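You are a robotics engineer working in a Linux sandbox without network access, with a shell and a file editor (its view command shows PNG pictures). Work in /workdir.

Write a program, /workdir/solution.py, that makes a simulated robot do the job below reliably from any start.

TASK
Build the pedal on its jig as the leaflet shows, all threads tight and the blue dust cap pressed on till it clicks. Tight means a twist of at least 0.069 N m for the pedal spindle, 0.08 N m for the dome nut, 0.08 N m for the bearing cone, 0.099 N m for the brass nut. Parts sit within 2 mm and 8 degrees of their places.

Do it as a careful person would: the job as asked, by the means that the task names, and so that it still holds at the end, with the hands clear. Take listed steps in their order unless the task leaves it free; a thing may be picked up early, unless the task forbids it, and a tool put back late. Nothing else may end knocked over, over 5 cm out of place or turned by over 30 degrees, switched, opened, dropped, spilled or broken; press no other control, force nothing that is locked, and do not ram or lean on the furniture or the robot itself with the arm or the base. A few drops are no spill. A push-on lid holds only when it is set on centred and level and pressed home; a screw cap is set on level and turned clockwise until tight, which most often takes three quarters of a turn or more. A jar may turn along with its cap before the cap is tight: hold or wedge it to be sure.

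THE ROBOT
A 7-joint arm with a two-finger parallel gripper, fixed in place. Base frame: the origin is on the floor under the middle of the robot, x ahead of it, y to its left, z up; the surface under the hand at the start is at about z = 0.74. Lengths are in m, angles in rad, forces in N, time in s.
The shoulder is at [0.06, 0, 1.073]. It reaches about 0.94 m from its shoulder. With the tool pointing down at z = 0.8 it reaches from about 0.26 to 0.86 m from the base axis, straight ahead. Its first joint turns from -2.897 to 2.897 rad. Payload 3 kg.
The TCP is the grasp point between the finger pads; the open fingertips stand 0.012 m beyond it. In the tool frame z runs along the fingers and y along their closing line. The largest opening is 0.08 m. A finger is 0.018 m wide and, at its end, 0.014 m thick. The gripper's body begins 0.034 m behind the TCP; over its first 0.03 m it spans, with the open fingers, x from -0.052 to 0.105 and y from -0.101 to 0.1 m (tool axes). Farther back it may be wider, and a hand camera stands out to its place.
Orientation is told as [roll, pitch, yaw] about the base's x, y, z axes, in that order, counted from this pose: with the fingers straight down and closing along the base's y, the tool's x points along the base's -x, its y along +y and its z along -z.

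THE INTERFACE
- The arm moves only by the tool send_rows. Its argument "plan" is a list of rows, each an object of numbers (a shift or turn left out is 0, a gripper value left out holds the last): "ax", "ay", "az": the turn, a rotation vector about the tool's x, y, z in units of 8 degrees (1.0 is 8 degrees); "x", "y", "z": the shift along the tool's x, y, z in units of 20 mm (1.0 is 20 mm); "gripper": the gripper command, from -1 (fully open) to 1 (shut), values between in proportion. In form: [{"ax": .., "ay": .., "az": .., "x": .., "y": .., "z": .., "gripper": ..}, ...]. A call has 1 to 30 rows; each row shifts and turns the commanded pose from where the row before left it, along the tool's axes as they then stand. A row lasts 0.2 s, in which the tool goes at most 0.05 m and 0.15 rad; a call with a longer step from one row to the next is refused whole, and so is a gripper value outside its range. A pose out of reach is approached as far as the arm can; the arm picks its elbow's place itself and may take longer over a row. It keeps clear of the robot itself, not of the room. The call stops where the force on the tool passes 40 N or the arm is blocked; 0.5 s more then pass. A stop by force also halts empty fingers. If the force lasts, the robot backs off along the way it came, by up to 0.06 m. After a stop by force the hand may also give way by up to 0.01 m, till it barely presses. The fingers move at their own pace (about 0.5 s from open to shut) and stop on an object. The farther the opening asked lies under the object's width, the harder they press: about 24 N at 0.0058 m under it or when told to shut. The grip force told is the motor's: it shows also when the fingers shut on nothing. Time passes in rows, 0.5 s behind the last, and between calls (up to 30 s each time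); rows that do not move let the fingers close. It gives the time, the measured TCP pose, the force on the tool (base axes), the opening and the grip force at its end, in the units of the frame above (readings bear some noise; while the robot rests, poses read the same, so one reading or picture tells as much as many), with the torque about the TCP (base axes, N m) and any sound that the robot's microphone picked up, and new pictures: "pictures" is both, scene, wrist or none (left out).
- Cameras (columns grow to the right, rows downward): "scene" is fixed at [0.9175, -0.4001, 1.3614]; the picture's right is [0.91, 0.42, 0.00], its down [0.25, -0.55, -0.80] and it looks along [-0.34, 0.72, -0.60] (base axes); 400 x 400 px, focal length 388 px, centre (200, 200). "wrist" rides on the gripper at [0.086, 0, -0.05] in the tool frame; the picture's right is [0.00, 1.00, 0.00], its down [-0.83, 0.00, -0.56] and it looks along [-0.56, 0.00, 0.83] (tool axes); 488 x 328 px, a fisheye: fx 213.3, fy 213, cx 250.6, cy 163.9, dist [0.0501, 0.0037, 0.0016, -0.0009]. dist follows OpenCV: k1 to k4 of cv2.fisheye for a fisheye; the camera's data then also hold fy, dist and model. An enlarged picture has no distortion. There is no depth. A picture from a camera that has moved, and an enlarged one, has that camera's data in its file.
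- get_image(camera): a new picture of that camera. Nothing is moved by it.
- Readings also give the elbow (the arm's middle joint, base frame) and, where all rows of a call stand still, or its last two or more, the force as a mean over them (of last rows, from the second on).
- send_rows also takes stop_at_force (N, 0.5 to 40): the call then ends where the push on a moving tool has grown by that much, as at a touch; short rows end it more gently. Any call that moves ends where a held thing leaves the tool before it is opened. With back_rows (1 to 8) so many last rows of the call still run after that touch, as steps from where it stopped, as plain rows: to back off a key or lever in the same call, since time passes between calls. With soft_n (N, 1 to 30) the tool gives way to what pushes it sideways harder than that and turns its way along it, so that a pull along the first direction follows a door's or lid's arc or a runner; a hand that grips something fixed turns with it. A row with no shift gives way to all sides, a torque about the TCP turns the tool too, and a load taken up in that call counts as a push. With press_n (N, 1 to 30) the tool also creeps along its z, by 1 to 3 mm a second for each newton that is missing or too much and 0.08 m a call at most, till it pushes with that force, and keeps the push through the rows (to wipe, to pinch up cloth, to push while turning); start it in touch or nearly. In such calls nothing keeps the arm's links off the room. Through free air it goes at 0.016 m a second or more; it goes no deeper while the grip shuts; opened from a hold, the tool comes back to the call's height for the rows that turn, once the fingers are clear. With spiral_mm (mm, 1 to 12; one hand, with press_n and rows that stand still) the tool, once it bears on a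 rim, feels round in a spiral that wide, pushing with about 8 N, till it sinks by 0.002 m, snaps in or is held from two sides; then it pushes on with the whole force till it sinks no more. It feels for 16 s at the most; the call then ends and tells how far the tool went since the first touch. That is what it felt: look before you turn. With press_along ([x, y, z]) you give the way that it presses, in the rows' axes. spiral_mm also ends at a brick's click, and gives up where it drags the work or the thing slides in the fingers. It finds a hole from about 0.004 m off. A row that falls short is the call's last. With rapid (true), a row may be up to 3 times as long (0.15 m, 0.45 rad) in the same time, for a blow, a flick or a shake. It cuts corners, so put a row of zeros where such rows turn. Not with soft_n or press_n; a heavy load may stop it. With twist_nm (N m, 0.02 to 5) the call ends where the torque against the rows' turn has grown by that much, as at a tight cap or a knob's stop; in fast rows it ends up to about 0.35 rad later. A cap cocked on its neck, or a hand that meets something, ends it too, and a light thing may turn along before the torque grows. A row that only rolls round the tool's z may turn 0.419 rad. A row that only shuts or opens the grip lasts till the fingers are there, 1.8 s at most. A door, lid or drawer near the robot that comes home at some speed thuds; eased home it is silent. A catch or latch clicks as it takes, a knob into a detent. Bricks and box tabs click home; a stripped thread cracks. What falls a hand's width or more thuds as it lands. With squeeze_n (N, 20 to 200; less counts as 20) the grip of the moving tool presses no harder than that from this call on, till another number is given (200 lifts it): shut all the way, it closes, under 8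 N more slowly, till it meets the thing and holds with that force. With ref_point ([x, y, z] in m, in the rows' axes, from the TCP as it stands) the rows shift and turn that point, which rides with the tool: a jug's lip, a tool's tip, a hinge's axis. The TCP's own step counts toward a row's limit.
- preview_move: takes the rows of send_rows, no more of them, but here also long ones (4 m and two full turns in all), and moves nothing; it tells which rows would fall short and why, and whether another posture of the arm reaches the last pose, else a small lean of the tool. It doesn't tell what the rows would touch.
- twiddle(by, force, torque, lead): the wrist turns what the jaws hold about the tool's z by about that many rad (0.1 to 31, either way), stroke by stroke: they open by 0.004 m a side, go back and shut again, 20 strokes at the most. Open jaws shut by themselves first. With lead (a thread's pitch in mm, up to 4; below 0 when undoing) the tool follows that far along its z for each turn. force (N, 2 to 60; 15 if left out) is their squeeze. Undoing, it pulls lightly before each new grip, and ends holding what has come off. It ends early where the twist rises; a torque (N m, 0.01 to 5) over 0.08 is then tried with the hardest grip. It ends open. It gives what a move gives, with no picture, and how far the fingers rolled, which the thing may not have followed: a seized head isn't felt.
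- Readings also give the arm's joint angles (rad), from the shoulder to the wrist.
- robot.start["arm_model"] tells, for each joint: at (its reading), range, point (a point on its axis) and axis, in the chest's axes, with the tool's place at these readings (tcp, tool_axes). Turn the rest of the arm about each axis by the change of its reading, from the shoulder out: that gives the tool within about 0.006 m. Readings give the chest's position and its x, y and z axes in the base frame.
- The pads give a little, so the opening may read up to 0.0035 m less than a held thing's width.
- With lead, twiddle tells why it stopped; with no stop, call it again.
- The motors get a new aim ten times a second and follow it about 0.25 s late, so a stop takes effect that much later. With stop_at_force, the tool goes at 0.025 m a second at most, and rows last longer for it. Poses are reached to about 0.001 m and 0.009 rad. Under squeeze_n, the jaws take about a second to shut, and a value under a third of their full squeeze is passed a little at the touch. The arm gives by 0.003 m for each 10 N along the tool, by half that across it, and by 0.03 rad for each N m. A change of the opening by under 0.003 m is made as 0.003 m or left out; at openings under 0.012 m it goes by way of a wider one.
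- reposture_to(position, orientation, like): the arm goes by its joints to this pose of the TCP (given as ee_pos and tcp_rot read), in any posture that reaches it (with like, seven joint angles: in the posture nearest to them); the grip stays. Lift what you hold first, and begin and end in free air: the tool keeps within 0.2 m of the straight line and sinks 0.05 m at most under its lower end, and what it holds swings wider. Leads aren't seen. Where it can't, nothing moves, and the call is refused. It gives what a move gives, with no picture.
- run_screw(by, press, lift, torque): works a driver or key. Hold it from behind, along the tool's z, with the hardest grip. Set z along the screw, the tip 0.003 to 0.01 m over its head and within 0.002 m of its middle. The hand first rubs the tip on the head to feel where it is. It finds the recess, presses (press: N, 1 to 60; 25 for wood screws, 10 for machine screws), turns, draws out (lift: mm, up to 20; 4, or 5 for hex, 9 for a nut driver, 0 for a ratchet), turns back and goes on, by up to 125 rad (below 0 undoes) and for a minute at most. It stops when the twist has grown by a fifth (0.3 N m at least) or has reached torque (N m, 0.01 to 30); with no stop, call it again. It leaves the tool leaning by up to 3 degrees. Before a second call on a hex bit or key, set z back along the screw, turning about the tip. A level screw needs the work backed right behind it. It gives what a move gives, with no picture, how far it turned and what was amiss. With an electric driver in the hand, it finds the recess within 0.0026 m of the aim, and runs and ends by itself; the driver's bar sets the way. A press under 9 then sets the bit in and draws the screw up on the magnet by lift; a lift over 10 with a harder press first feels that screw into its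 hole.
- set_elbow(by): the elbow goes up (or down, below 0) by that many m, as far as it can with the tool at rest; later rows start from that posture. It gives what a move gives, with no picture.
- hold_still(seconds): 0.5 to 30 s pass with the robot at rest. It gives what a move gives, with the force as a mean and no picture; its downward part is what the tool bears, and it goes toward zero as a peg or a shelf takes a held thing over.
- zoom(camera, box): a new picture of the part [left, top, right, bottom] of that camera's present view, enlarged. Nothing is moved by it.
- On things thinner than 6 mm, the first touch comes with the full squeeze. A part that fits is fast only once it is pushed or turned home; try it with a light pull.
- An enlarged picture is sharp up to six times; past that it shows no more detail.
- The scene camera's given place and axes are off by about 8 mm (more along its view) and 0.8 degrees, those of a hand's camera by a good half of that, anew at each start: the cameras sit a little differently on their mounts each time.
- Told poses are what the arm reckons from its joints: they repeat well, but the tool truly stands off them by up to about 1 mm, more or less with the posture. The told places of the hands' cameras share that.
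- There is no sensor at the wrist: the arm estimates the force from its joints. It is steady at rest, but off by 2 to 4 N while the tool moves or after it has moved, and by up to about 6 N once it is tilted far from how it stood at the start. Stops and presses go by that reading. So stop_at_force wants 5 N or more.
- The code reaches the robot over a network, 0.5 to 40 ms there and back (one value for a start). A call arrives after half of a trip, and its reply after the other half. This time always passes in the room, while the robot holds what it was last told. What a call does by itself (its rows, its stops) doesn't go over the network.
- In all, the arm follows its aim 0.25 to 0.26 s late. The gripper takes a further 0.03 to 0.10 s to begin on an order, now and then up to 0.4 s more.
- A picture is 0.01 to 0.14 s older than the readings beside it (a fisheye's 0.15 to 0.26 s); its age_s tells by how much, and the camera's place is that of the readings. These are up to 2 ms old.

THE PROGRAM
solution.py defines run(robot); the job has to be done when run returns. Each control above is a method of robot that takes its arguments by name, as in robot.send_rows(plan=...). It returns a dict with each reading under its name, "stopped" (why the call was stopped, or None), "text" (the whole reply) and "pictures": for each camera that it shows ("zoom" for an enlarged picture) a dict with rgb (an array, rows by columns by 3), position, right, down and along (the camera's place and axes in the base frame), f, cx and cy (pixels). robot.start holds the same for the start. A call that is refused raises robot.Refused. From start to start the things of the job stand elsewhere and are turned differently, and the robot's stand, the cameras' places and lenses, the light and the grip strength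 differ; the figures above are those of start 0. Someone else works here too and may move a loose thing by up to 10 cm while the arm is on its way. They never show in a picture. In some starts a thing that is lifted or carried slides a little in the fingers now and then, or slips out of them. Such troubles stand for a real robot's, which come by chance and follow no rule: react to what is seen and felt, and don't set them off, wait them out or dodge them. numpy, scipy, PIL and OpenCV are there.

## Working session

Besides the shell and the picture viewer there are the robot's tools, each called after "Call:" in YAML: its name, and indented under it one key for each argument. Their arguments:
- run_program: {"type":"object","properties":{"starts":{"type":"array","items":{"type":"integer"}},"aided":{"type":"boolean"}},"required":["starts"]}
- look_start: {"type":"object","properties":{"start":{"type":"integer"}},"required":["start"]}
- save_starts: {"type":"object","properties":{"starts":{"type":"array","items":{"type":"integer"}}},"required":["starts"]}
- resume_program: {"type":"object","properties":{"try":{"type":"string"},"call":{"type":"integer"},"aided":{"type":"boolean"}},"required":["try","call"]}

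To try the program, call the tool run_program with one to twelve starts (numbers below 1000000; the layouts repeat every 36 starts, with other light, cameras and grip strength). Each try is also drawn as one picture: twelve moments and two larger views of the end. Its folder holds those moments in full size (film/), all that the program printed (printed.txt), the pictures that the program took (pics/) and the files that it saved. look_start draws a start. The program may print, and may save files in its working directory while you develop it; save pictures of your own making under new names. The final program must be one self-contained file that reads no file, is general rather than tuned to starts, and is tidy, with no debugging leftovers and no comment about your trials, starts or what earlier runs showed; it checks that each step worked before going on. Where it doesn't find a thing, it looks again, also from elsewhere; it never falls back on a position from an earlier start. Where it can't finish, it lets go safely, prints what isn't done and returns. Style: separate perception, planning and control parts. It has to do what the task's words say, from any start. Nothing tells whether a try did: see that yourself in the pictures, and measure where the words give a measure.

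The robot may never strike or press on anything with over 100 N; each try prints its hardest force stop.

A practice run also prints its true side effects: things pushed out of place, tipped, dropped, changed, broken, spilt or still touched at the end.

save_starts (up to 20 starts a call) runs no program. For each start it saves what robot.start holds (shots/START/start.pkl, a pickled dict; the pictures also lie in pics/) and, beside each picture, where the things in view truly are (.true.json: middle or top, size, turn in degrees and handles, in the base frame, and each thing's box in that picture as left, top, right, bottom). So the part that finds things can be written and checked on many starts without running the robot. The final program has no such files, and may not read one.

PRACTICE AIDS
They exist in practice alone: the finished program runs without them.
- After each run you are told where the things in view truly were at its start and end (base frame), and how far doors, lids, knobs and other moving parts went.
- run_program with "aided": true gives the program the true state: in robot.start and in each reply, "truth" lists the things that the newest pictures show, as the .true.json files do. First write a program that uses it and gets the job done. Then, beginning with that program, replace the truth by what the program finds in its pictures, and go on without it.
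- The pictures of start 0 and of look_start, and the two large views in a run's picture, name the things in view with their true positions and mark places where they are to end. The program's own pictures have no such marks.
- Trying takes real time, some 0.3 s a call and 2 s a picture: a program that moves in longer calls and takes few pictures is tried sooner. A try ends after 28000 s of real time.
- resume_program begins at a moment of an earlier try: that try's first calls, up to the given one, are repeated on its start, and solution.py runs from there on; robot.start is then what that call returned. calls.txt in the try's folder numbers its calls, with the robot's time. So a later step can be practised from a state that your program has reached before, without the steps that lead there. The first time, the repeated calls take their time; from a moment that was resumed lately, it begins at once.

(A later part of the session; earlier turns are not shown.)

Call:
run_program:
  starts: [446,435,437,440,442,444,445,447,448,449,451,453]

```text
start 446: the program ran to its end; ended at 1733 s after 924 calls; force stops 0; side effects: none; picture: runs/057_start446/film.png
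truly, at the start (base frame, m): red seal ring middle [0.378, 0.442, 0.766], turned -75.0 degrees; ball cage middle [0.394, 0.384, 0.764], turned -75.0 degrees; ball cage middle [0.409, 0.326, 0.764], turned -75.0 degrees; rod plate middle [0.516, 0.544, 0.783], turned -139.0 degrees; pedal barrel middle [0.574, 0.39, 0.785], turned -75.0 degrees; rubber block middle [0.692, 0.375, 0.775], turned -21.0 degrees; amber reflector middle [0.729, 0.197, 0.779], turned -45.0 degrees; rubber block middle [0.726, -0.061, 0.775], turned -59.0 degrees; amber reflector middle [0.77, 0.156, 0.779], turned -45.0 degrees; cup plate middle [0.444, 0.397, 0.767], turned -75.0 degrees; pedal spindle middle [0.552, 0.472, 0.816], turned -75.0 degrees; bearing cone middle [0.687, 0.154, 0.766], turned -45.0 degrees; blue dust cap middle [0.605, 0.245, 0.754], turned -3.0 degrees
truly, at the end (base frame, m): rod plate middle [0.647, 0.279, 0.843], turned 134.0 degrees; pedal barrel middle [0.647, 0.279, 0.842], turned -12.0 degrees; rubber block middle [0.624, 0.303, 0.842], turned 134.0 degrees; rubber block middle [0.671, 0.255, 0.842], turned -45.0 degrees; amber reflector middle [0.618, 0.31, 0.846], turned -46.0 degrees; cup plate middle [0.647, 0.279, 0.88], turned -47.0 degrees; dome nut middle [0.668, 0.258, 0.886], turned -179.0 degrees; dome nut middle [0.626, 0.301, 0.886], turned 113.0 degrees; blue dust cap middle [0.647, 0.279, 0.894], turned 87.0 degrees; steel parts board middle [0.484, 0.407, 0.754], turned -75.0 degrees; pedal leaflet middle [0.814, 0.494, 0.873], turned -43.0 degrees; rubber parts board middle [0.756, 0.141, 0.753], turned -45.0 degrees
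The pedal is built.

start 435: the program ran to its end; ended at 1740 s after 915 calls; force stops 0; side effects: none; picture: runs/057_start435/film.png
truly, at the start (base frame, m): red seal ring middle [0.378, 0.577, 0.766], turned -53.0 degrees; ball cage middle [0.415, 0.529, 0.764], turned -53.0 degrees; ball cage middle [0.451, 0.481, 0.764], turned -53.0 degrees; rod plate middle [0.344, 0.672, 0.783], turned 28.0 degrees; pedal barrel middle [0.579, 0.604, 0.785], turned -53.0 degrees; rubber block middle [0.636, 0.351, 0.785], turned -121.0 degrees; amber reflector middle [0.738, 0.422, 0.779], turned -45.0 degrees; rubber block middle [0.724, 0.169, 0.775], turned -150.0 degrees; amber reflector middle [0.779, 0.381, 0.779], turned -45.0 degrees; cup plate middle [0.456, 0.56, 0.767], turned -53.0 degrees; cone washer middle [0.737, 0.338, 0.763], turned -45.0 degrees; pedal spindle middle [0.527, 0.671, 0.816], turned -53.0 degrees; bearing cone middle [0.695, 0.379, 0.766], turned -45.0 degrees; brass nut middle [0.778, 0.297, 0.763], turned -45.0 degrees; blue dust cap middle [0.719, 0.559, 0.754], turned 53.0 degrees
truly, at the end (base frame, m): rod plate middle [0.647, 0.491, 0.843], turned -45.0 degrees; pedal barrel middle [0.647, 0.491, 0.842], turned -9.0 degrees; rubber block middle [0.671, 0.468, 0.842], turned -44.0 degrees; amber reflector middle [0.677, 0.461, 0.846], turned -44.0 degrees; rubber block middle [0.623, 0.514, 0.842], turned 135.0 degrees; cup plate middle [0.647, 0.491, 0.88], turned -46.0 degrees; dome nut middle [0.625, 0.512, 0.886], turned -23.0 degrees; dome nut middle [0.668, 0.47, 0.886], turned -115.0 degrees; blue dust cap middle [0.647, 0.491, 0.894], turned -8.0 degrees; steel parts board middle [0.489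, 0.586, 0.754], turned -53.0 degrees; rubber parts board middle [0.765, 0.367, 0.753], turned -45.0 degrees; pedal leaflet middle [0.859, 0.684, 0.873], turned -31.0 degrees
The pedal is built.

start 437: the program ran to its end; ended at 2029 s after 1099 calls; force stops 0; side effects: none; picture: runs/057_start437/film.png
truly, at the start (base frame, m): red seal ring middle [0.331, 0.496, 0.766], turned -48.0 degrees; ball cage middle [0.371, 0.451, 0.764], turned -48.0 degrees; ball cage middle [0.411, 0.407, 0.764], turned -48.0 degrees; rod plate middle [0.717, 0.524, 0.75], turned 116.0 degrees; pedal barrel middle [0.529, 0.539, 0.785], turned -48.0 degrees; rubber block middle [0.557, 0.358, 0.775], turned 3.0 degrees; amber reflector middle [0.737, 0.318, 0.779], turned -49.0 degrees; rubber block middle [0.626, 0.167, 0.753], turned 151.0 degrees; amber reflector middle [0.775, 0.274, 0.779], turned -49.0 degrees; cup plate middle [0.41, 0.486, 0.767], turned -48.0 degrees; pedal spindle middle [0.473, 0.602, 0.816], turned -48.0 degrees; bearing cone middle [0.692, 0.278, 0.766], turned -49.0 degrees; blue dust cap middle [0.614, 0.291, 0.755], turned -130.0 degrees
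truly, at the end (base frame, m): rod plate middle [0.647, 0.421, 0.843], turned 135.0 degrees; pedal barrel middle [0.647, 0.421, 0.842], turned -8.0 degrees; rubber block middle [0.671, 0.397, 0.842], turned -45.0 degrees; rubber block middle [0.624, 0.444, 0.842], turned 135.0 degrees; amber reflector middle [0.617, 0.451, 0.846], turned -45.0 degrees; cup plate middle [0.647, 0.421, 0.88], turned -47.0 degrees; dome nut middle [0.626, 0.442, 0.886], turned 97.0 degrees; dome nut middle [0.668, 0.399, 0.886], turned -112.0 degrees; blue dust cap middle [0.647, 0.421, 0.894], turned -175.0 degrees; steel parts board middle [0.442, 0.514, 0.754], turned -48.0 degrees; pedal leaflet middle [0.882, 0.58, 0.873], turned -40.0 degrees; rubber parts board middle [0.76, 0.261, 0.753], turned -49.0 degrees
The pedal is built.

start 440: the program ran to its end; ended at 1932 s after 1025 calls; force stops 0; side effects: none; picture: runs/057_start440/film.png
truly, at the start (base frame, m): red seal ring middle [0.411, 0.363, 0.766], turned -49.0 degrees; ball cage middle [0.45, 0.318, 0.764], turned -49.0 degrees; ball cage middle [0.489, 0.272, 0.764], turned -49.0 degrees; rod plate middle [0.607, 0.224, 0.75], turned 116.0 degrees; pedal barrel middle [0.609, 0.403, 0.785], turned -49.0 degrees; rubber block middle [0.644, 0.091, 0.775], turned 67.0 degrees; amber reflector middle [0.827, 0.175, 0.779], turned -43.0 degrees; rubber block middle [0.64, 0.174, 0.775], turned 63.0 degrees; amber reflector middle [0.87, 0.136, 0.779], turned -43.0 degrees; cup plate middle [0.489, 0.352, 0.767], turned -49.0 degrees; pedal spindle middle [0.554, 0.467, 0.816], turned -49.0 degrees; bearing cone middle [0.786, 0.132, 0.766], turned -43.0 degrees; blue dust cap middle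 [0.696, 0.16, 0.754], turned -90.0 degrees
truly, at the end (base frame, m): rod plate middle [0.718, 0.279, 0.843], turned 135.0 degrees; pedal barrel middle [0.718, 0.28, 0.842], turned 11.0 degrees; rubber block middle [0.694, 0.303, 0.842], turned 135.0 degrees; rubber block middle [0.742, 0.256, 0.842], turned -44.0 degrees; amber reflector middle [0.687, 0.31, 0.846], turned -44.0 degrees; cup plate middle [0.718, 0.28, 0.88], turned -47.0 degrees; dome nut middle [0.697, 0.301, 0.886], turned -128.0 degrees; dome nut middle [0.739, 0.258, 0.886], turned 124.0 degrees; blue dust cap middle [0.718, 0.28, 0.894], turned -48.0 degrees; steel parts board middle [0.521, 0.379, 0.754], turned -49.0 degrees; pedal leaflet middle [0.886, 0.5, 0.873], turned -56.0 degrees; rubber parts board middle [0.856, 0.122, 0.753], turned -43.0 degrees
The pedal is built.

start 442: the program ran to its end; ended at 1841 s after 1038 calls; force stops 1, the hardest at 42 N; side effects: none; picture: runs/057_start442/film.png
truly, at the start (base frame, m): red seal ring middle [0.313, 0.447, 0.766], turned -38.0 degrees; ball cage middle [0.36, 0.41, 0.764], turned -38.0 degrees; ball cage middle [0.407, 0.373, 0.764], turned -38.0 degrees; rod plate middle [0.476, 0.406, 0.755], turned 89.0 degrees; pedal barrel middle [0.501, 0.523, 0.785], turned -38.0 degrees; rubber block middle [0.653, 0.093, 0.775], turned -14.0 degrees; amber reflector middle [0.705, 0.292, 0.779], turned -45.0 degrees; rubber block middle [0.824, 0.335, 0.775], turned 140.0 degrees; amber reflector middle [0.746, 0.251, 0.779], turned -45.0 degrees; cup plate middle [0.392, 0.451, 0.767], turned -38.0 degrees; cone washer middle [0.704, 0.209, 0.763], turned -45.0 degrees; pedal spindle middle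 [0.434, 0.576, 0.816], turned -38.0 degrees; dome nut middle [0.764, 0.088, 0.746], turned -59.0 degrees; dome nut middle [0.61, 0.292, 0.746], turned -9.0 degrees; bearing cone middle [0.663, 0.25, 0.766], turned -45.0 degrees; brass nut middle [0.745, 0.168, 0.763], turned -45.0 degrees
truly, at the end (base frame, m): rod plate middle [0.612, 0.386, 0.843], turned -45.0 degrees; pedal barrel middle [0.611, 0.386, 0.842], turned 4.0 degrees; rubber block middle [0.588, 0.409, 0.842], turned 135.0 degrees; amber reflector middle [0.642, 0.356, 0.846], turned -44.0 degrees; rubber block middle [0.635, 0.362, 0.842], turned -44.0 degrees; cup plate middle [0.612, 0.386, 0.88], turned -46.0 degrees; dome nut middle [0.59, 0.407, 0.886], turned -117.0 degrees; dome nut middle [0.633, 0.364, 0.886], turned -1.0 degrees; blue dust cap middle [0.612, 0.386, 0.894], turned -130.0 degrees; steel parts board middle [0.419, 0.483, 0.754], turned -38.0 degrees; pedal leaflet middle [0.827, 0.559, 0.873], turned -45.0 degrees; rubber parts board middle [0.732, 0.237, 0.753], turned -45.0 degrees
The pedal is built.

start 444: the program ran to its end; ended at 1714 s after 920 calls; force stops 0; side effects: none; picture: runs/057_start444/film.png
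truly, at the start (base frame, m): red seal ring middle [0.39, 0.271, 0.766], turned -40.0 degrees; ball cage middle [0.436, 0.232, 0.764], turned -40.0 degrees; ball cage middle [0.482, 0.193, 0.764], turned -40.0 degrees; rod plate middle [0.539, 0.505, 0.783], turned 131.0 degrees; pedal barrel middle [0.58, 0.341, 0.785], turned -40.0 degrees; rubber block middle [0.644, 0.115, 0.775], turned -133.0 degrees; amber reflector middle [0.74, 0.115, 0.779], turned -45.0 degrees; rubber block middle [0.725, 0.274, 0.775], turned -45.0 degrees; amber reflector middle [0.781, 0.074, 0.779], turned -45.0 degrees; cup plate middle [0.47, 0.272, 0.767], turned -40.0 degrees; pedal spindle middle [0.516, 0.396, 0.816], turned -40.0 degrees; bearing cone middle [0.698, 0.073, 0.766], turned -45.0 degrees; brass nut middle [0.78, -0.009, 0.763], turned -45.0 degrees; blue dust cap middle [0.757, 0.235, 0.754], turned -22.0 degrees; steel parts board middle [0.497, 0.304, 0.754], turned -40.0 degrees
truly, at the end (base frame, m): rod plate middle [0.647, 0.209, 0.843], turned 135.0 degrees; pedal barrel middle [0.647, 0.209, 0.842], turned 22.0 degrees; rubber block middle [0.671, 0.186, 0.842], turned -43.0 degrees; rubber block middle [0.624, 0.232, 0.842], turned 135.0 degrees; amber reflector middle [0.617, 0.239, 0.846], turned -45.0 degrees; cup plate middle [0.647, 0.209, 0.88], turned -46.0 degrees; dome nut middle [0.668, 0.188, 0.886], turned -50.0 degrees; dome nut middle [0.626, 0.23, 0.886], turned 134.0 degrees; blue dust cap middle [0.647, 0.209, 0.894], turned -94.0 degrees; steel parts board middle [0.498, 0.305, 0.754], turned -40.0 degrees; pedal leaflet middle [0.851, 0.351, 0.873], turned -47.0 degrees; rubber parts board middle [0.767, 0.061, 0.753], turned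 -45.0 degrees
The pedal is built.

start 445: the program ran to its end; ended at 1932 s after 1117 calls; force stops 0; side effects: none; picture: runs/057_start445/film.png
truly, at the start (base frame, m): red seal ring middle [0.299, 0.544, 0.766], turned -56.0 degrees; ball cage middle [0.333, 0.494, 0.764], turned -56.0 degrees; ball cage middle [0.367, 0.445, 0.764], turned -56.0 degrees; rod plate middle [0.433, 0.362, 0.783], turned 39.0 degrees; pedal barrel middle [0.501, 0.56, 0.785], turned -56.0 degrees; rubber block middle [0.679, 0.44, 0.753], turned 36.0 degrees; amber reflector middle [0.67, 0.323, 0.779], turned -48.0 degrees; rubber block middle [0.806, 0.289, 0.785], turned -53.0 degrees; amber reflector middle [0.709, 0.279, 0.779], turned -48.0 degrees; cup plate middle [0.376, 0.524, 0.767], turned -56.0 degrees; cone washer middle [0.664, 0.24, 0.763], turned -48.0 degrees; pedal spindle middle [0.453, 0.631, 0.816], turned -56.0 degrees; dome nut middle [0.332, 0.4, 0.746], turned 6.0 degrees; dome nut middle [0.48, 0.237, 0.746], turned -83.0 degrees; bearing cone middle [0.626, 0.283, 0.766], turned -48.0 degrees; blue dust cap middle [0.582, 0.462, 0.764], turned 84.0 degrees
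truly, at the end (base frame, m): rod plate middle [0.577, 0.421, 0.843], turned -45.0 degrees; pedal barrel middle [0.576, 0.421, 0.842], turned -12.0 degrees; rubber block middle [0.6, 0.397, 0.842], turned -45.0 degrees; rubber block middle [0.553, 0.444, 0.842], turned 135.0 degrees; amber reflector middle [0.546, 0.451, 0.846], turned -45.0 degrees; cup plate middle [0.577, 0.421, 0.88], turned -46.0 degrees; dome nut middle [0.556, 0.442, 0.886], turned 156.0 degrees; dome nut middle [0.598, 0.399, 0.886], turned 122.0 degrees; blue dust cap middle [0.577, 0.421, 0.894], turned 97.0 degrees; steel parts board middle [0.411, 0.547, 0.754], turned -56.0 degrees; pedal leaflet middle [0.754, 0.612, 0.873], turned -42.0 degrees; rubber parts board middle [0.678, 0.257, 0.753], turned -50.0 degrees
The pedal is built.

start 447: the program ran to its end; ended at 1647 s after 888 calls; force stops 0; side effects: none; picture: runs/057_start447/film.png
truly, at the start (base frame, m): red seal ring middle [0.4, 0.448, 0.766], turned -44.0 degrees; ball cage middle [0.443, 0.407, 0.764], turned -44.0 degrees; ball cage middle [0.487, 0.365, 0.764], turned -44.0 degrees; rod plate middle [0.398, 0.573, 0.783], turned -148.0 degrees; pedal barrel middle [0.594, 0.506, 0.785], turned -44.0 degrees; rubber block middle [0.581, 0.335, 0.775], turned -154.0 degrees; amber reflector middle [0.725, 0.264, 0.779], turned -49.0 degrees; rubber block middle [0.628, 0.302, 0.775], turned 97.0 degrees; amber reflector middle [0.763, 0.22, 0.779], turned -49.0 degrees; cup plate middle [0.479, 0.444, 0.767], turned -44.0 degrees; cone washer middle [0.717, 0.181, 0.763], turned -49.0 degrees; pedal spindle middle [0.532, 0.565, 0.816], turned -44.0 degrees; dome nut middle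 [0.733, 0.501, 0.746], turned 169.0 degrees; dome nut middle [0.823, 0.082, 0.746], turned 30.0 degrees; bearing cone middle [0.68, 0.225, 0.766], turned -49.0 degrees; brass nut middle [0.755, 0.137, 0.763], turned -49.0 degrees
truly, at the end (base frame, m): rod plate middle [0.683, 0.386, 0.843], turned 135.0 degrees; pedal barrel middle [0.683, 0.386, 0.842], turned 1.0 degrees; rubber block middle [0.706, 0.362, 0.842], turned -45.0 degrees; rubber block middle [0.659, 0.409, 0.842], turned 135.0 degrees; amber reflector middle [0.652, 0.416, 0.846], turned -45.0 degrees; cup plate middle [0.683, 0.386, 0.88], turned -47.0 degrees; dome nut middle [0.704, 0.364, 0.886], turned 12.0 degrees; dome nut middle [0.662, 0.407, 0.886], turned -67.0 degrees; blue dust cap middle [0.683, 0.386, 0.894], turned 92.0 degrees; steel parts board middle [0.508, 0.475, 0.754], turned -44.0 degrees; pedal leaflet middle [0.902, 0.548, 0.873], turned -41.0 degrees; rubber parts board middle [0.748, 0.207, 0.753], turned -49.0 degrees
The pedal is built.

start 448: the program ran to its end; ended at 1808 s after 1000 calls; force stops 0; side effects: none; picture: runs/057_start448/film.png
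truly, at the start (base frame, m): red seal ring middle [0.388, 0.313, 0.766], turned -26.0 degrees; ball cage middle [0.442, 0.287, 0.764], turned -26.0 degrees; ball cage middle [0.496, 0.26, 0.764], turned -26.0 degrees; rod plate middle [0.568, 0.196, 0.783], turned -52.0 degrees; pedal barrel middle [0.555, 0.427, 0.785], turned -26.0 degrees; rubber block middle [0.86, -0.018, 0.775], turned 96.0 degrees; amber reflector middle [0.778, 0.175, 0.779], turned -49.0 degrees; rubber block middle [0.704, -0.028, 0.775], turned -131.0 degrees; amber reflector middle [0.816, 0.131, 0.779], turned -49.0 degrees; cup plate middle [0.465, 0.333, 0.767], turned -26.0 degrees; cone washer middle [0.771, 0.092, 0.763], turned -49.0 degrees; pedal spindle middle [0.479, 0.464, 0.816], turned -26.0 degrees; dome nut middle [0.642, 0.066, 0.745], turned -19.0 degrees; bearing cone middle [0.733, 0.135, 0.766], turned -49.0 degrees; brass nut middle [0.809, 0.048, 0.763], turned -49.0 degrees; blue dust cap middle [0.535, 0.143, 0.754], turned 20.0 degrees
truly, at the end (base frame, m): rod plate middle [0.682, 0.244, 0.843], turned -44.0 degrees; pedal barrel middle [0.682, 0.244, 0.842], turned -120.0 degrees; rubber block middle [0.658, 0.267, 0.842], turned 136.0 degrees; amber reflector middle [0.714, 0.214, 0.846], turned -44.0 degrees; rubber block middle [0.707, 0.221, 0.842], turned -44.0 degrees; cup plate middle [0.683, 0.244, 0.88], turned -45.0 degrees; dome nut middle [0.704, 0.223, 0.886], turned -52.0 degrees; dome nut middle [0.661, 0.265, 0.886], turned 176.0 degrees; blue dust cap middle [0.683, 0.244, 0.894], turned -54.0 degrees; steel parts board middle [0.484, 0.371, 0.754], turned -26.0 degrees; pedal leaflet middle [0.881, 0.446, 0.873], turned -42.0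 degrees; rubber parts board middle [0.801, 0.118, 0.753], turned -49.0 degrees
The pedal is built.

start 449: the program ran to its end; ended at 1659 s after 884 calls; force stops 0; side effects: none; picture: runs/057_start449/film.png
truly, at the start (base frame, m): red seal ring middle [0.272, 0.425, 0.766], turned -49.0 degrees; ball cage middle [0.312, 0.38, 0.764], turned -49.0 degrees; ball cage middle [0.352, 0.335, 0.764], turned -49.0 degrees; rod plate middle [0.535, 0.25, 0.783], turned 57.0 degrees; pedal barrel middle [0.471, 0.467, 0.785], turned -49.0 degrees; rubber block middle [0.468, 0.342, 0.775], turned -144.0 degrees; amber reflector middle [0.67, 0.257, 0.779], turned -45.0 degrees; rubber block middle [0.622, 0.046, 0.775], turned -105.0 degrees; amber reflector middle [0.711, 0.216, 0.779], turned -45.0 degrees; cup plate middle [0.351, 0.415, 0.767], turned -49.0 degrees; cone washer middle [0.668, 0.173, 0.763], turned -45.0 degrees; pedal spindle middle [0.414, 0.53, 0.816], turned -49.0 degrees; dome nut middle [0.817, 0.24, 0.756], turned -150.0 degrees; bearing cone middle [0.627, 0.214, 0.766], turned -45.0 degrees; brass nut middle [0.709, 0.132, 0.763], turned -45.0 degrees; blue dust cap middle [0.659, 0.378, 0.754], turned -74.0 degrees
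truly, at the end (base frame, m): rod plate middle [0.576, 0.351, 0.843], turned 135.0 degrees; pedal barrel middle [0.576, 0.351, 0.842], turned -7.0 degrees; rubber block middle [0.6, 0.327, 0.842], turned -45.0 degrees; amber reflector middle [0.607, 0.321, 0.846], turned -45.0 degrees; rubber block middle [0.553, 0.375, 0.842], turned 135.0 degrees; cup plate middle [0.577, 0.35, 0.88], turned -47.0 degrees; dome nut middle [0.555, 0.372, 0.886], turned 59.0 degrees; dome nut middle [0.597, 0.329, 0.886], turned 0.0 degrees; blue dust cap middle [0.577, 0.35, 0.894], turned -117.0 degrees; pedal leaflet middle [0.753, 0.53, 0.873], turned -35.0 degrees; steel parts board middle [0.383, 0.442, 0.754], turned -49.0 degrees; rubber parts board middle [0.696, 0.202, 0.753], turned -45.0 degrees
The pedal is built.

start 451: the program ran to its end; ended at 1654 s after 912 calls; force stops 0; side effects: none; picture: runs/057_start451/film.png
truly, at the start (base frame, m): red seal ring middle [0.311, 0.481, 0.766], turned -45.0 degrees; ball cage middle [0.354, 0.439, 0.764], turned -45.0 degrees; ball cage middle [0.396, 0.396, 0.764], turned -45.0 degrees; rod plate middle [0.507, 0.325, 0.785], turned -143.0 degrees; pedal barrel middle [0.507, 0.535, 0.785], turned -45.0 degrees; rubber block middle [0.574, 0.252, 0.775], turned -36.0 degrees; amber reflector middle [0.672, 0.242, 0.779], turned -45.0 degrees; rubber block middle [0.623, 0.485, 0.775], turned -142.0 degrees; amber reflector middle [0.713, 0.201, 0.779], turned -45.0 degrees; cup plate middle [0.391, 0.476, 0.767], turned -45.0 degrees; cone washer middle [0.671, 0.158, 0.763], turned -45.0 degrees; pedal spindle middle [0.447, 0.595, 0.816], turned -45.0 degrees; dome nut middle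 [0.796, 0.177, 0.756], turned 71.0 degrees; dome nut middle [0.606, 0.063, 0.746], turned 90.0 degrees; bearing cone middle [0.629, 0.199, 0.766], turned -45.0 degrees; brass nut middle [0.712, 0.118, 0.763], turned -45.0 degrees
truly, at the end (base frame, m): rod plate middle [0.577, 0.35, 0.843], turned -44.0 degrees; rubber block middle [0.601, 0.327, 0.842], turned -43.0 degrees; amber reflector middle [0.608, 0.32, 0.846], turned -43.0 degrees; rubber block middle [0.553, 0.373, 0.842], turned 136.0 degrees; cup plate middle [0.576, 0.35, 0.88], turned -45.0 degrees; dome nut middle [0.555, 0.37, 0.886], turned -14.0 degrees; dome nut middle [0.598, 0.329, 0.886], turned -53.0 degrees; blue dust cap middle [0.576, 0.35, 0.894], turned -26.0 degrees; steel parts board middle [0.42, 0.505, 0.754], turned -45.0 degrees; pedal leaflet middle [0.806, 0.525, 0.873], turned -46.0 degrees; rubber parts board middle [0.699, 0.187, 0.753], turned -45.0 degrees
The pedal is built.

start 453: the program ran to its end; ended at 1706 s after 914 calls; force stops 0; side effects: none; picture: runs/057_start453/film.png
truly, at the start (base frame, m): red seal ring middle [0.265, 0.462, 0.766], turned -54.0 degrees; ball cage middle [0.301, 0.413, 0.764], turned -54.0 degrees; ball cage middle [0.336, 0.365, 0.764], turned -54.0 degrees; rod plate middle [0.438, 0.646, 0.784], turned 89.0 degrees; pedal barrel middle [0.466, 0.485, 0.785], turned -54.0 degrees; rubber block middle [0.656, 0.347, 0.753], turned -79.0 degrees; amber reflector middle [0.634, 0.221, 0.779], turned -45.0 degrees; rubber block middle [0.589, 0.383, 0.775], turned 101.0 degrees; amber reflector middle [0.675, 0.18, 0.779], turned -45.0 degrees; cup plate middle [0.342, 0.444, 0.767], turned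 -54.0 degrees; cone washer middle [0.633, 0.138, 0.763], turned -45.0 degrees; pedal spindle middle [0.416, 0.554, 0.816], turned -54.0 degrees; dome nut middle [0.747, 0.226, 0.756], turned 7.0 degrees; dome nut middle [0.429, 0.209, 0.746], turned 172.0 degrees; bearing cone middle [0.592, 0.179, 0.766], turned -45.0 degrees; brass nut middle [0.674, 0.097, 0.763], turned -45.0 degrees
truly, at the end (base frame, m): rod plate middle [0.541, 0.315, 0.843], turned -44.0 degrees; pedal barrel middle [0.541, 0.315, 0.842], turned 6.0 degrees; rubber block middle [0.517, 0.338, 0.842], turned 134.0 degrees; amber reflector middle [0.573, 0.285, 0.846], turned -44.0 degrees; rubber block middle [0.566, 0.292, 0.842], turned -44.0 degrees; cup plate middle [0.542, 0.315, 0.88], turned -45.0 degrees; dome nut middle [0.52, 0.336, 0.886], turned -84.0 degrees; dome nut middle [0.563, 0.294, 0.886], turned 4.0 degrees; blue dust cap middle [0.542, 0.315, 0.894], turned 33.0 degrees; steel parts board middle [0.377, 0.469, 0.754], turned -54.0 degrees; pedal leaflet middle [0.746, 0.488, 0.873], turned -46.0 degrees; rubber parts board middle [0.661, 0.166, 0.753], turned -45.0 degrees
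The pedal is built.
```

```bash
cd /workdir && cat src/*.py | cmp - solution.py && echo same && wc -l solution.py && ls runs | tail -14 && for d in runs/057_*; do echo "$d $(wc -l < $d/calls.txt) $(cat $d/printed.txt | head -3)"; done
```

```text
same
3233 solution.py
055_start405
056_start403
057_start435
057_start437
057_start440
057_start442
057_start444
057_start445
057_start446
057_start447
057_start448
057_start449
057_start451
057_start453
runs/057_start435 914 The pedal is built.
runs/057_start437 1097 The pedal is built.
runs/057_start440 1025 The pedal is built.
runs/057_start442 1038 The pedal is built.
runs/057_start444 920 The pedal is built.
runs/057_start445 1117 The pedal is built.
runs/057_start446 923 The pedal is built.
runs/057_start447 888 The pedal is built.
runs/057_start448 1000 The pedal is built.
runs/057_start449 884 The pedal is built.
runs/057_start451 912 The pedal is built.
runs/057_start453 914 The pedal is built.
```

View /workdir/runs/057_start442/film.png

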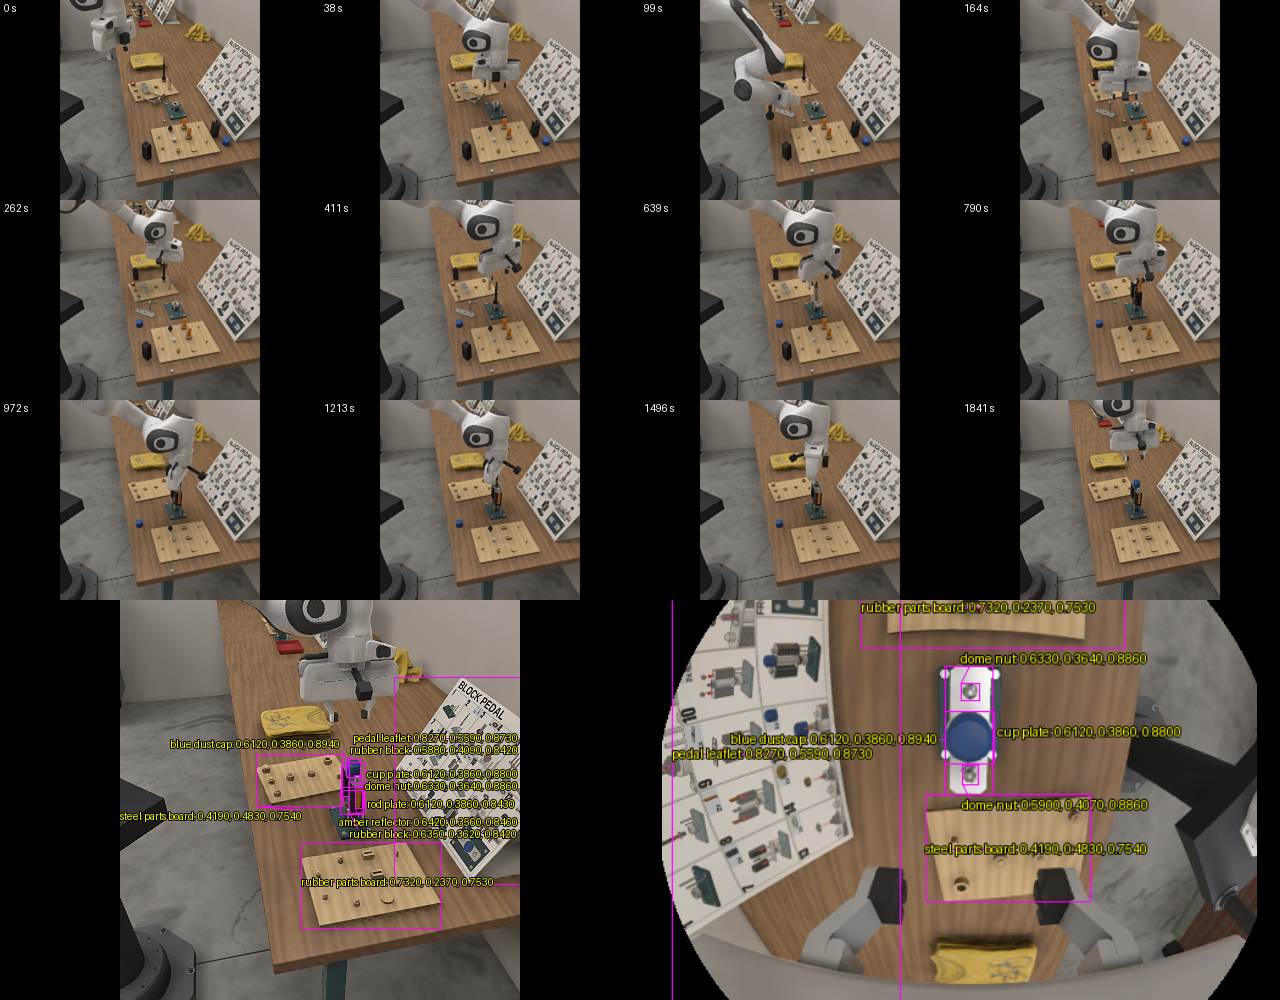

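```bash
cd /workdir && ls runs/057_start442 && head -30 runs/057_start442/calls.txt | cut -c1-220 && for d in runs/057_*; do echo "== $d"; awk '{$1="";$2=""; print}' $d/calls.txt | sed -E 's/[0-9.]+//g' | sort | uniq -c | sort -rn | head -12 | cut -c1-160; break; done
```

```text
calls.txt
film
film.png
pics
printed.txt
solution.py
1 0.0 s get_image
2 1.6 s send_rows
3 2.6 s hold_still
4 2.6 s get_image
5 2.6 s zoom
6 4.6 s send_rows
7 5.6 s hold_still
8 5.6 s get_image
9 5.7 s zoom
10 5.8 s zoom
11 5.9 s zoom
12 5.9 s zoom
13 7.9 s send_rows
14 8.9 s hold_still
15 8.9 s get_image
16 8.9 s zoom
17 9.0 s zoom
18 9.1 s zoom
19 9.2 s zoom
20 9.2 s zoom
21 9.3 s zoom
22 11.2 s send_rows
23 12.2 s hold_still
24 12.2 s get_image
25 12.3 s zoom
26 12.3 s zoom
27 12.4 s zoom
28 12.4 s zoom
29 16.5 s send_rows
30 16.5 s zoom
== runs/057_start435
    463   s send_rows
    228   s hold_still
    187   s zoom
     23   s twiddle
      8   s get_image
      5   s reposture_to
```

```bash
cd /workdir && wc -l src/*.py && grep -n "def \|^class " src/*.py | cut -c1-140 | head -260
```

```text
   115 src/00_geometry.py
   182 src/10_shape.py
   151 src/12_models.py
   119 src/14_kinds.py
    64 src/16_steps.py
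   168 src/20_world.py
   176 src/30_view.py
   252 src/32_fit.py
   148 src/34_search.py
   178 src/36_bench.py
   113 src/38_close.py
   110 src/40_kin.py
   147 src/42_space.py
   513 src/44_grasp.py
   144 src/60_arm.py
   107 src/62_hand.py
   207 src/64_scout.py
   339 src/66_build.py
  3233 total
src/00_geometry.py:26:def unit(v):
src/00_geometry.py:31:def wrap(angle, period=2 * math.pi):
src/00_geometry.py:35:def rot(vector):
src/00_geometry.py:40:def rotvec(matrix):
src/00_geometry.py:44:def turn_onto(a, b):
src/00_geometry.py:53:def heading(v):
src/00_geometry.py:57:def along(angle):
src/00_geometry.py:61:class Pose:
src/00_geometry.py:64:    def __init__(self, p=(0, 0, 0), R=None):
src/00_geometry.py:68:    def __matmul__(self, other):
src/00_geometry.py:71:    def __call__(self, points):
src/00_geometry.py:74:    def inv(self):
src/00_geometry.py:77:    def shifted(self, by):
src/00_geometry.py:80:    def turned(self, vector, about=None):
src/00_geometry.py:86:    def toward(self, other, share):
src/00_geometry.py:89:    def gap(self, other):
src/00_geometry.py:94:    def yaw(self):
src/00_geometry.py:98:    def tilt(self):
src/00_geometry.py:102:def upright(p, yaw=0.0):
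src/00_geometry.py:106:def mean_pose(poses):
src/00_geometry.py:111:def between(start, end, step, turn):
src/10_shape.py:8:class Shape:
src/10_shape.py:16:    def __init__(self, spacing=1.5):
src/10_shape.py:22:    def _count(self, length):
src/10_shape.py:25:    def line(self, a, b):
src/10_shape.py:31:    def path(self, points):
src/10_shape.py:36:    def outline(self, polygon, z):
src/10_shape.py:39:    def circle(self, r, z, at=(0, 0), span=(0, 360)):
src/10_shape.py:46:    def solid(self, lower, z0, upper, z1):
src/10_shape.py:55:    def prism(self, polygon, z0, z1, lower=True, upper=True, sides=True):
src/10_shape.py:65:    def lathe(self, profile, at=(0, 0), rims=None, bore=0):
src/10_shape.py:67:        def sections(r):
src/10_shape.py:82:    def done(self, halo=-0.06):
src/10_shape.py:99:    def skin(self):
src/10_shape.py:115:    def core(self):
src/10_shape.py:120:    def squeezed(self, axis, share):
src/10_shape.py:129:    def contour(self, eye):
src/10_shape.py:143:    def hides(self, points, eye):
src/10_shape.py:154:    def distance(self, points):
src/10_shape.py:160:def steps(length, gap):
src/10_shape.py:165:def ngon(n, r, at=(0, 0), start=0.0):
src/10_shape.py:170:def hexagon(flats, at=(0, 0), start=30.0):
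src/10_shape.py:174:def rect(x0, x1, y0, y1, cut=0.0):
src/10_shape.py:181:def box(w, d, at=(0, 0), cut=0.0):
src/12_models.py:3:def plate_into(shape, z0, z1):
src/12_models.py:17:def ring_shape(outer, inner, z0, z1, spacing=1.0):
src/12_models.py:21:def rod_plate_shape():
src/12_models.py:29:def cup_plate_shape():
src/12_models.py:36:def block_shape(marks_only=False):
src/12_models.py:44:    def mirrored(polygon):
src/12_models.py:69:def jig_shape():
src/12_models.py:79:def finger_shape(side):
src/12_models.py:81:    def across(x, near, far):
src/12_models.py:94:def hand_shape():
src/12_models.py:105:def board_shape(pegs, holders=()):
src/12_models.py:116:def leaflet_shape():
src/12_models.py:122:def spindle_shape():
src/12_models.py:129:def barrel_shape():
src/12_models.py:136:def cage_shape():
src/12_models.py:144:def dome_nut_shape():
src/12_models.py:149:def cone_shape():
src/14_kinds.py:7:class Kind:
src/14_kinds.py:24:    def orientations(self, step, ups=None):
src/14_kinds.py:33:    def slender(self):
src/14_kinds.py:39:    def turns(self):
src/14_kinds.py:44:    def twins(self):
src/14_kinds.py:48:    def nearest_twin(self, pose, like):
src/14_kinds.py:53:    def nearest_rest(self, up):
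src/16_steps.py:4:class Thread:
src/16_steps.py:14:    def level(self, foot):
src/16_steps.py:20:class Step:
src/16_steps.py:39:    def rocks(self):
src/20_world.py:3:class Thing:
src/20_world.py:6:    def __init__(self, name, kind, pose=None, deck=None, home=None):
src/20_world.py:12:    def centre(self):
src/20_world.py:15:    def uprightness(self, pose):
src/20_world.py:20:class World:
src/20_world.py:23:    def __init__(self):
src/20_world.py:35:    def known(self, without=()):
src/20_world.py:39:    def bodies(self, without=()):
src/20_world.py:42:    def floor(self, points):
src/20_world.py:51:    def wall_distance(self, point):
src/20_world.py:55:    def edge_distance(self, point):
src/20_world.py:59:    def taken(self, part, pose):
src/20_world.py:65:    def covered(self, part, pose):
src/20_world.py:71:    def letdowns(self, part, pose):
src/20_world.py:76:    def bears(self, part, pose):
src/20_world.py:82:    def loose(self):
src/20_world.py:85:    def strays(self):
src/20_world.py:88:    def fixed(self):
src/20_world.py:91:    def part_for(self, step):
src/20_world.py:94:    def peg(self, part):
src/20_world.py:98:    def on_peg(self, part, within=8 * MM):
src/20_world.py:101:    def mate(self, step):
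src/20_world.py:104:    def seat(self, step, height=None):
src/20_world.py:112:    def move_mate(self, step, entry):
src/20_world.py:120:    def move_body(self, change):
src/20_world.py:126:    def nominal(self, step):
src/20_world.py:131:    def height(self, pose):
src/20_world.py:135:    def in_line(self, part, step, below):
src/20_world.py:145:    def support(self, part, point):
src/20_world.py:150:    def settled(self, part, pose, sight=Z):
src/20_world.py:164:    def toppled(self, part):
src/30_view.py:8:class View:
src/30_view.py:11:    def __init__(self, picture):
src/30_view.py:23:    def _bent(self, angle):
src/30_view.py:26:    def project(self, points, pose=None):
src/30_view.py:34:    def rays(self, pixels):
src/30_view.py:41:    def on_level(self, pixels, z):
src/30_view.py:45:    def inside(self, pixels, margin=2):
src/30_view.py:48:    def scale(self, point):
src/30_view.py:54:    def tone(self):
src/30_view.py:61:    def colours(self):
src/30_view.py:82:    def busy(self):
src/30_view.py:88:    def crop(self, points, margin, pixel=0.0):
src/30_view.py:104:    def colour_at(self, points):
src/30_view.py:110:    def covered(self, solids, grow):
src/30_view.py:118:    def hidden(self, points, others=()):
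src/30_view.py:123:def hidden_from(eye, points, bodies):
src/30_view.py:135:def sample(image, pixels):
src/30_view.py:140:def visible_contour(view, shape, pose, others=(), most=500):
src/30_view.py:151:def image_normals(view, points, tangents):
src/30_view.py:157:def find_edges(view, pixels, normals, reach):
src/30_view.py:175:def edge_weight(strength):
src/32_fit.py:3:def robust(residuals, reach):
src/32_fit.py:7:def measure_edges(view, shape, pose, reach, others=(), raw=False):
src/32_fit.py:29:def fit_pose(shape, pose, views, spread, others=(), reaches=(3, 2, 1.3, 0.8, 0.5, 0.35), prior=None,
src/32_fit.py:64:def edge_hits(view, shape, pose, others):
src/32_fit.py:73:def edge_support(shape, pose, views, others=()):
src/32_fit.py:87:class Calibration:
src/32_fit.py:92:    def __init__(self, kinematics):
src/32_fit.py:98:    def camera(self):
src/32_fit.py:101:    def arm(self, joints):
src/32_fit.py:107:    def apply(self, view):
src/32_fit.py:113:    def solve(self, jig, jig_views, finger_views):
src/32_fit.py:141:    def _adjust(self, jig, rows, reach, level):
src/32_fit.py:159:    def _rows(self, view, found, jig, reach):
src/32_fit.py:173:class Eye:
src/32_fit.py:176:    def __init__(self, robot, arm):
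src/32_fit.py:183:    def _white_balance(self, view):
src/32_fit.py:191:    def _wrap(self, picture):
src/32_fit.py:197:    def camera_at(self, tool):
src/32_fit.py:200:    def wide(self):
src/32_fit.py:204:    def window(self, points, tool):
src/32_fit.py:214:    def close(self, points, margin=6 * MM):
src/32_fit.py:225:    def panorama(self, frame, span, pixel=0.5 * MM):
src/34_search.py:7:class Matcher:
src/34_search.py:12:    def __init__(self, kind, views, centre, span, step, others=()):
src/34_search.py:23:    def _cues(self, view, cell):
src/34_search.py:38:    def scores(self, pose, shifts):
src/34_search.py:59:    def best(self, pose, shifts):
src/34_search.py:63:    def climb(self, score, pose, turn, level=False):
src/34_search.py:77:def lattice(*counts):
src/34_search.py:81:def likeness(kind, pose, views, others=()):
src/34_search.py:92:def crops(views, kind, pose, margin=0.012):
src/34_search.py:97:def search_step(kind):
src/34_search.py:101:def attitudes(kind, ups=None):
src/34_search.py:105:def resting_poses(kind, eye, sight, world):
src/34_search.py:116:def search(kind, views, guesses, span, others=(), level=False):
src/34_search.py:141:def alike(kind, a, b, angle):
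src/36_bench.py:3:class Chart:
src/36_bench.py:8:    def __init__(self, views, centre, half):
src/36_bench.py:13:    def share(self, *colours):
src/36_bench.py:17:    def place(self, stencil, yaws, allowed=True):
src/36_bench.py:34:    def table(self):
src/36_bench.py:42:def spot_jig(view, level):
src/36_bench.py:50:def match_jig(view, point):
src/36_bench.py:58:def find_leaflet(chart, views):
src/36_bench.py:69:def find_boards(world, views):
src/36_bench.py:82:    def merit(board, pose):
src/36_bench.py:94:def find_fixtures(world, views):
src/36_bench.py:102:def blobs(world, view, mask, least):
src/36_bench.py:122:def find_clutter(world, views):
src/36_bench.py:134:def seek(part, world, views):
src/36_bench.py:158:def find_on_peg(world, part, views):
src/36_bench.py:164:def find_parts(world, views, parts, least=LIKELY):
src/38_close.py:7:def polish(world, part, pose, views):
src/38_close.py:28:def likeliest_flip(marks, pose, views, others):
src/38_close.py:35:def examine(world, part, views, hints=(), doubts=0):
src/38_close.py:50:def measure_hold(kind, grip, views, others):
src/38_close.py:58:    def fitted(pose, spread):
src/38_close.py:73:def measure_seat(world, step, views, others):
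src/38_close.py:88:def find_in_line(world, part, step, views, expected):
src/38_close.py:94:    def fitted(pose, spread):
src/40_kin.py:10:def tool_axes(yaw, lean=0.0):
src/40_kin.py:15:def facing(tool):
src/40_kin.py:20:class Kinematics:
src/40_kin.py:21:    def __init__(self, start):
src/40_kin.py:32:    def chain(self, joints):
src/40_kin.py:42:    def axes(self, joints):
src/40_kin.py:45:    def limbs(self, joints):
src/40_kin.py:53:    def solve(self, target, seed, tidy=0.0, rounds=40):
src/40_kin.py:75:    def within_reach(self, target):
src/40_kin.py:81:    def posture(self, target):
src/40_kin.py:96:    def raised(self, joints):
src/40_kin.py:101:    def follow(self, joints, poses):
src/42_space.py:6:def strain(joints):
src/42_space.py:12:def slowly(poses):
src/42_space.py:17:def descent(top, goal):
src/42_space.py:23:class Space:
src/42_space.py:26:    def __init__(self, world, kinematics, bodies):
src/42_space.py:35:    def touches(self, shape, pose, margin, floor_margin=None):
src/42_space.py:47:    def hand_fits(self, tool, opening, margin=MM):
src/42_space.py:53:    def arm_fits(self, joints, rearmost=REARMOST):
src/42_space.py:67:    def posture(self, tool):
src/42_space.py:72:    def passable(self, tool, openings, load, margin):
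src/42_space.py:78:    def route(self, start, joints, goal, goal_joints, openings, load):
src/42_space.py:87:        def crossing(height, shares):
src/42_space.py:98:    def ladder(self, pose, joints, openings, load):
src/42_space.py:100:        def rung(goal):
src/42_space.py:104:        def easing():
src/42_space.py:118:    def free(self, a, b, openings, load):
src/42_space.py:124:    def exit(self, rungs, openings, load):
src/42_space.py:129:    def traps(self, pose, joints):
src/42_space.py:133:    def swing(self, start, joints, goal, goal_joints, openings, load):
src/42_space.py:135:        def way(i, j, *postures):
src/44_grasp.py:4:class Grip:
src/44_grasp.py:14:class Stop:
src/44_grasp.py:26:class Plan:
src/44_grasp.py:33:    def cost(self):
src/44_grasp.py:50:def grips(kind):
src/44_grasp.py:67:def stances(most, slant):
src/44_grasp.py:73:def lean_of(tool):
src/44_grasp.py:77:def wrist_cost(joints):
src/44_grasp.py:82:def shaft(tool):
src/44_grasp.py:87:def cheapest_stop(stops):
src/44_grasp.py:91:class Planner:
src/44_grasp.py:94:    def __init__(self, world, kinematics, caution=0.0):
src/44_grasp.py:99:    def space(self, without=()):
src/44_grasp.py:102:    def doubt(self, tool):
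src/44_grasp.py:106:    def fitting(self, part, step, limit=HARD, ignoring=()):
src/44_grasp.py:112:    def transfer(self, part, ignoring=(), skews=SKEWS):
src/44_grasp.py:130:    def prospect(self, space, part, pose, depth=15):
src/44_grasp.py:132:        def ending(grip):
src/44_grasp.py:142:    def obstacle(self, part, step=None):
src/44_grasp.py:153:    def awkward(self):
src/44_grasp.py:169:    def cheapest(self, space, part, least_cost, place, limit, skews=(0,)):
src/44_grasp.py:187:    def candidates(self, kind, pose):
src/44_grasp.py:207:    def pick_cost(lean, slant):
src/44_grasp.py:211:    def lean_cost(grip, lean=0):
src/44_grasp.py:217:    def room(space, tools, width):
src/44_grasp.py:219:        def fitting(gap, margin, cost):
src/44_grasp.py:227:    def shade(space, tool, points):
src/44_grasp.py:231:    def stop(self, space, tool, rise, width, cost, onward=()):
src/44_grasp.py:245:    def clasps(alone, pose, grip):
src/44_grasp.py:249:    def pick(self, space, alone, pose, grip, skew=0):
src/44_grasp.py:269:    def install(self, space, part, grip, step):
src/44_grasp.py:298:    def first_stroke(self, space, step, grip):
src/44_grasp.py:309:    def screwing(self, space, step):
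src/44_grasp.py:314:    def stroke(self, space, step, tool, width, middles, sweep=SWEEP):
src/44_grasp.py:323:    def pressing(self, space, step):
src/44_grasp.py:329:    def squaring(self, space, step):
src/44_grasp.py:339:    def landing(grip, kind):
src/44_grasp.py:360:    def spots(self, part, space):
src/44_grasp.py:364:        def distance(others):
src/44_grasp.py:384:    def set_downs(self, space, part, grip, spots):
src/44_grasp.py:395:    def refuge(self, part, grip, peg):
src/44_grasp.py:401:    def slides(self, space, part, means):
src/44_grasp.py:424:    def sweep(self, part, paddle):
src/44_grasp.py:429:        def blades(shift):
```

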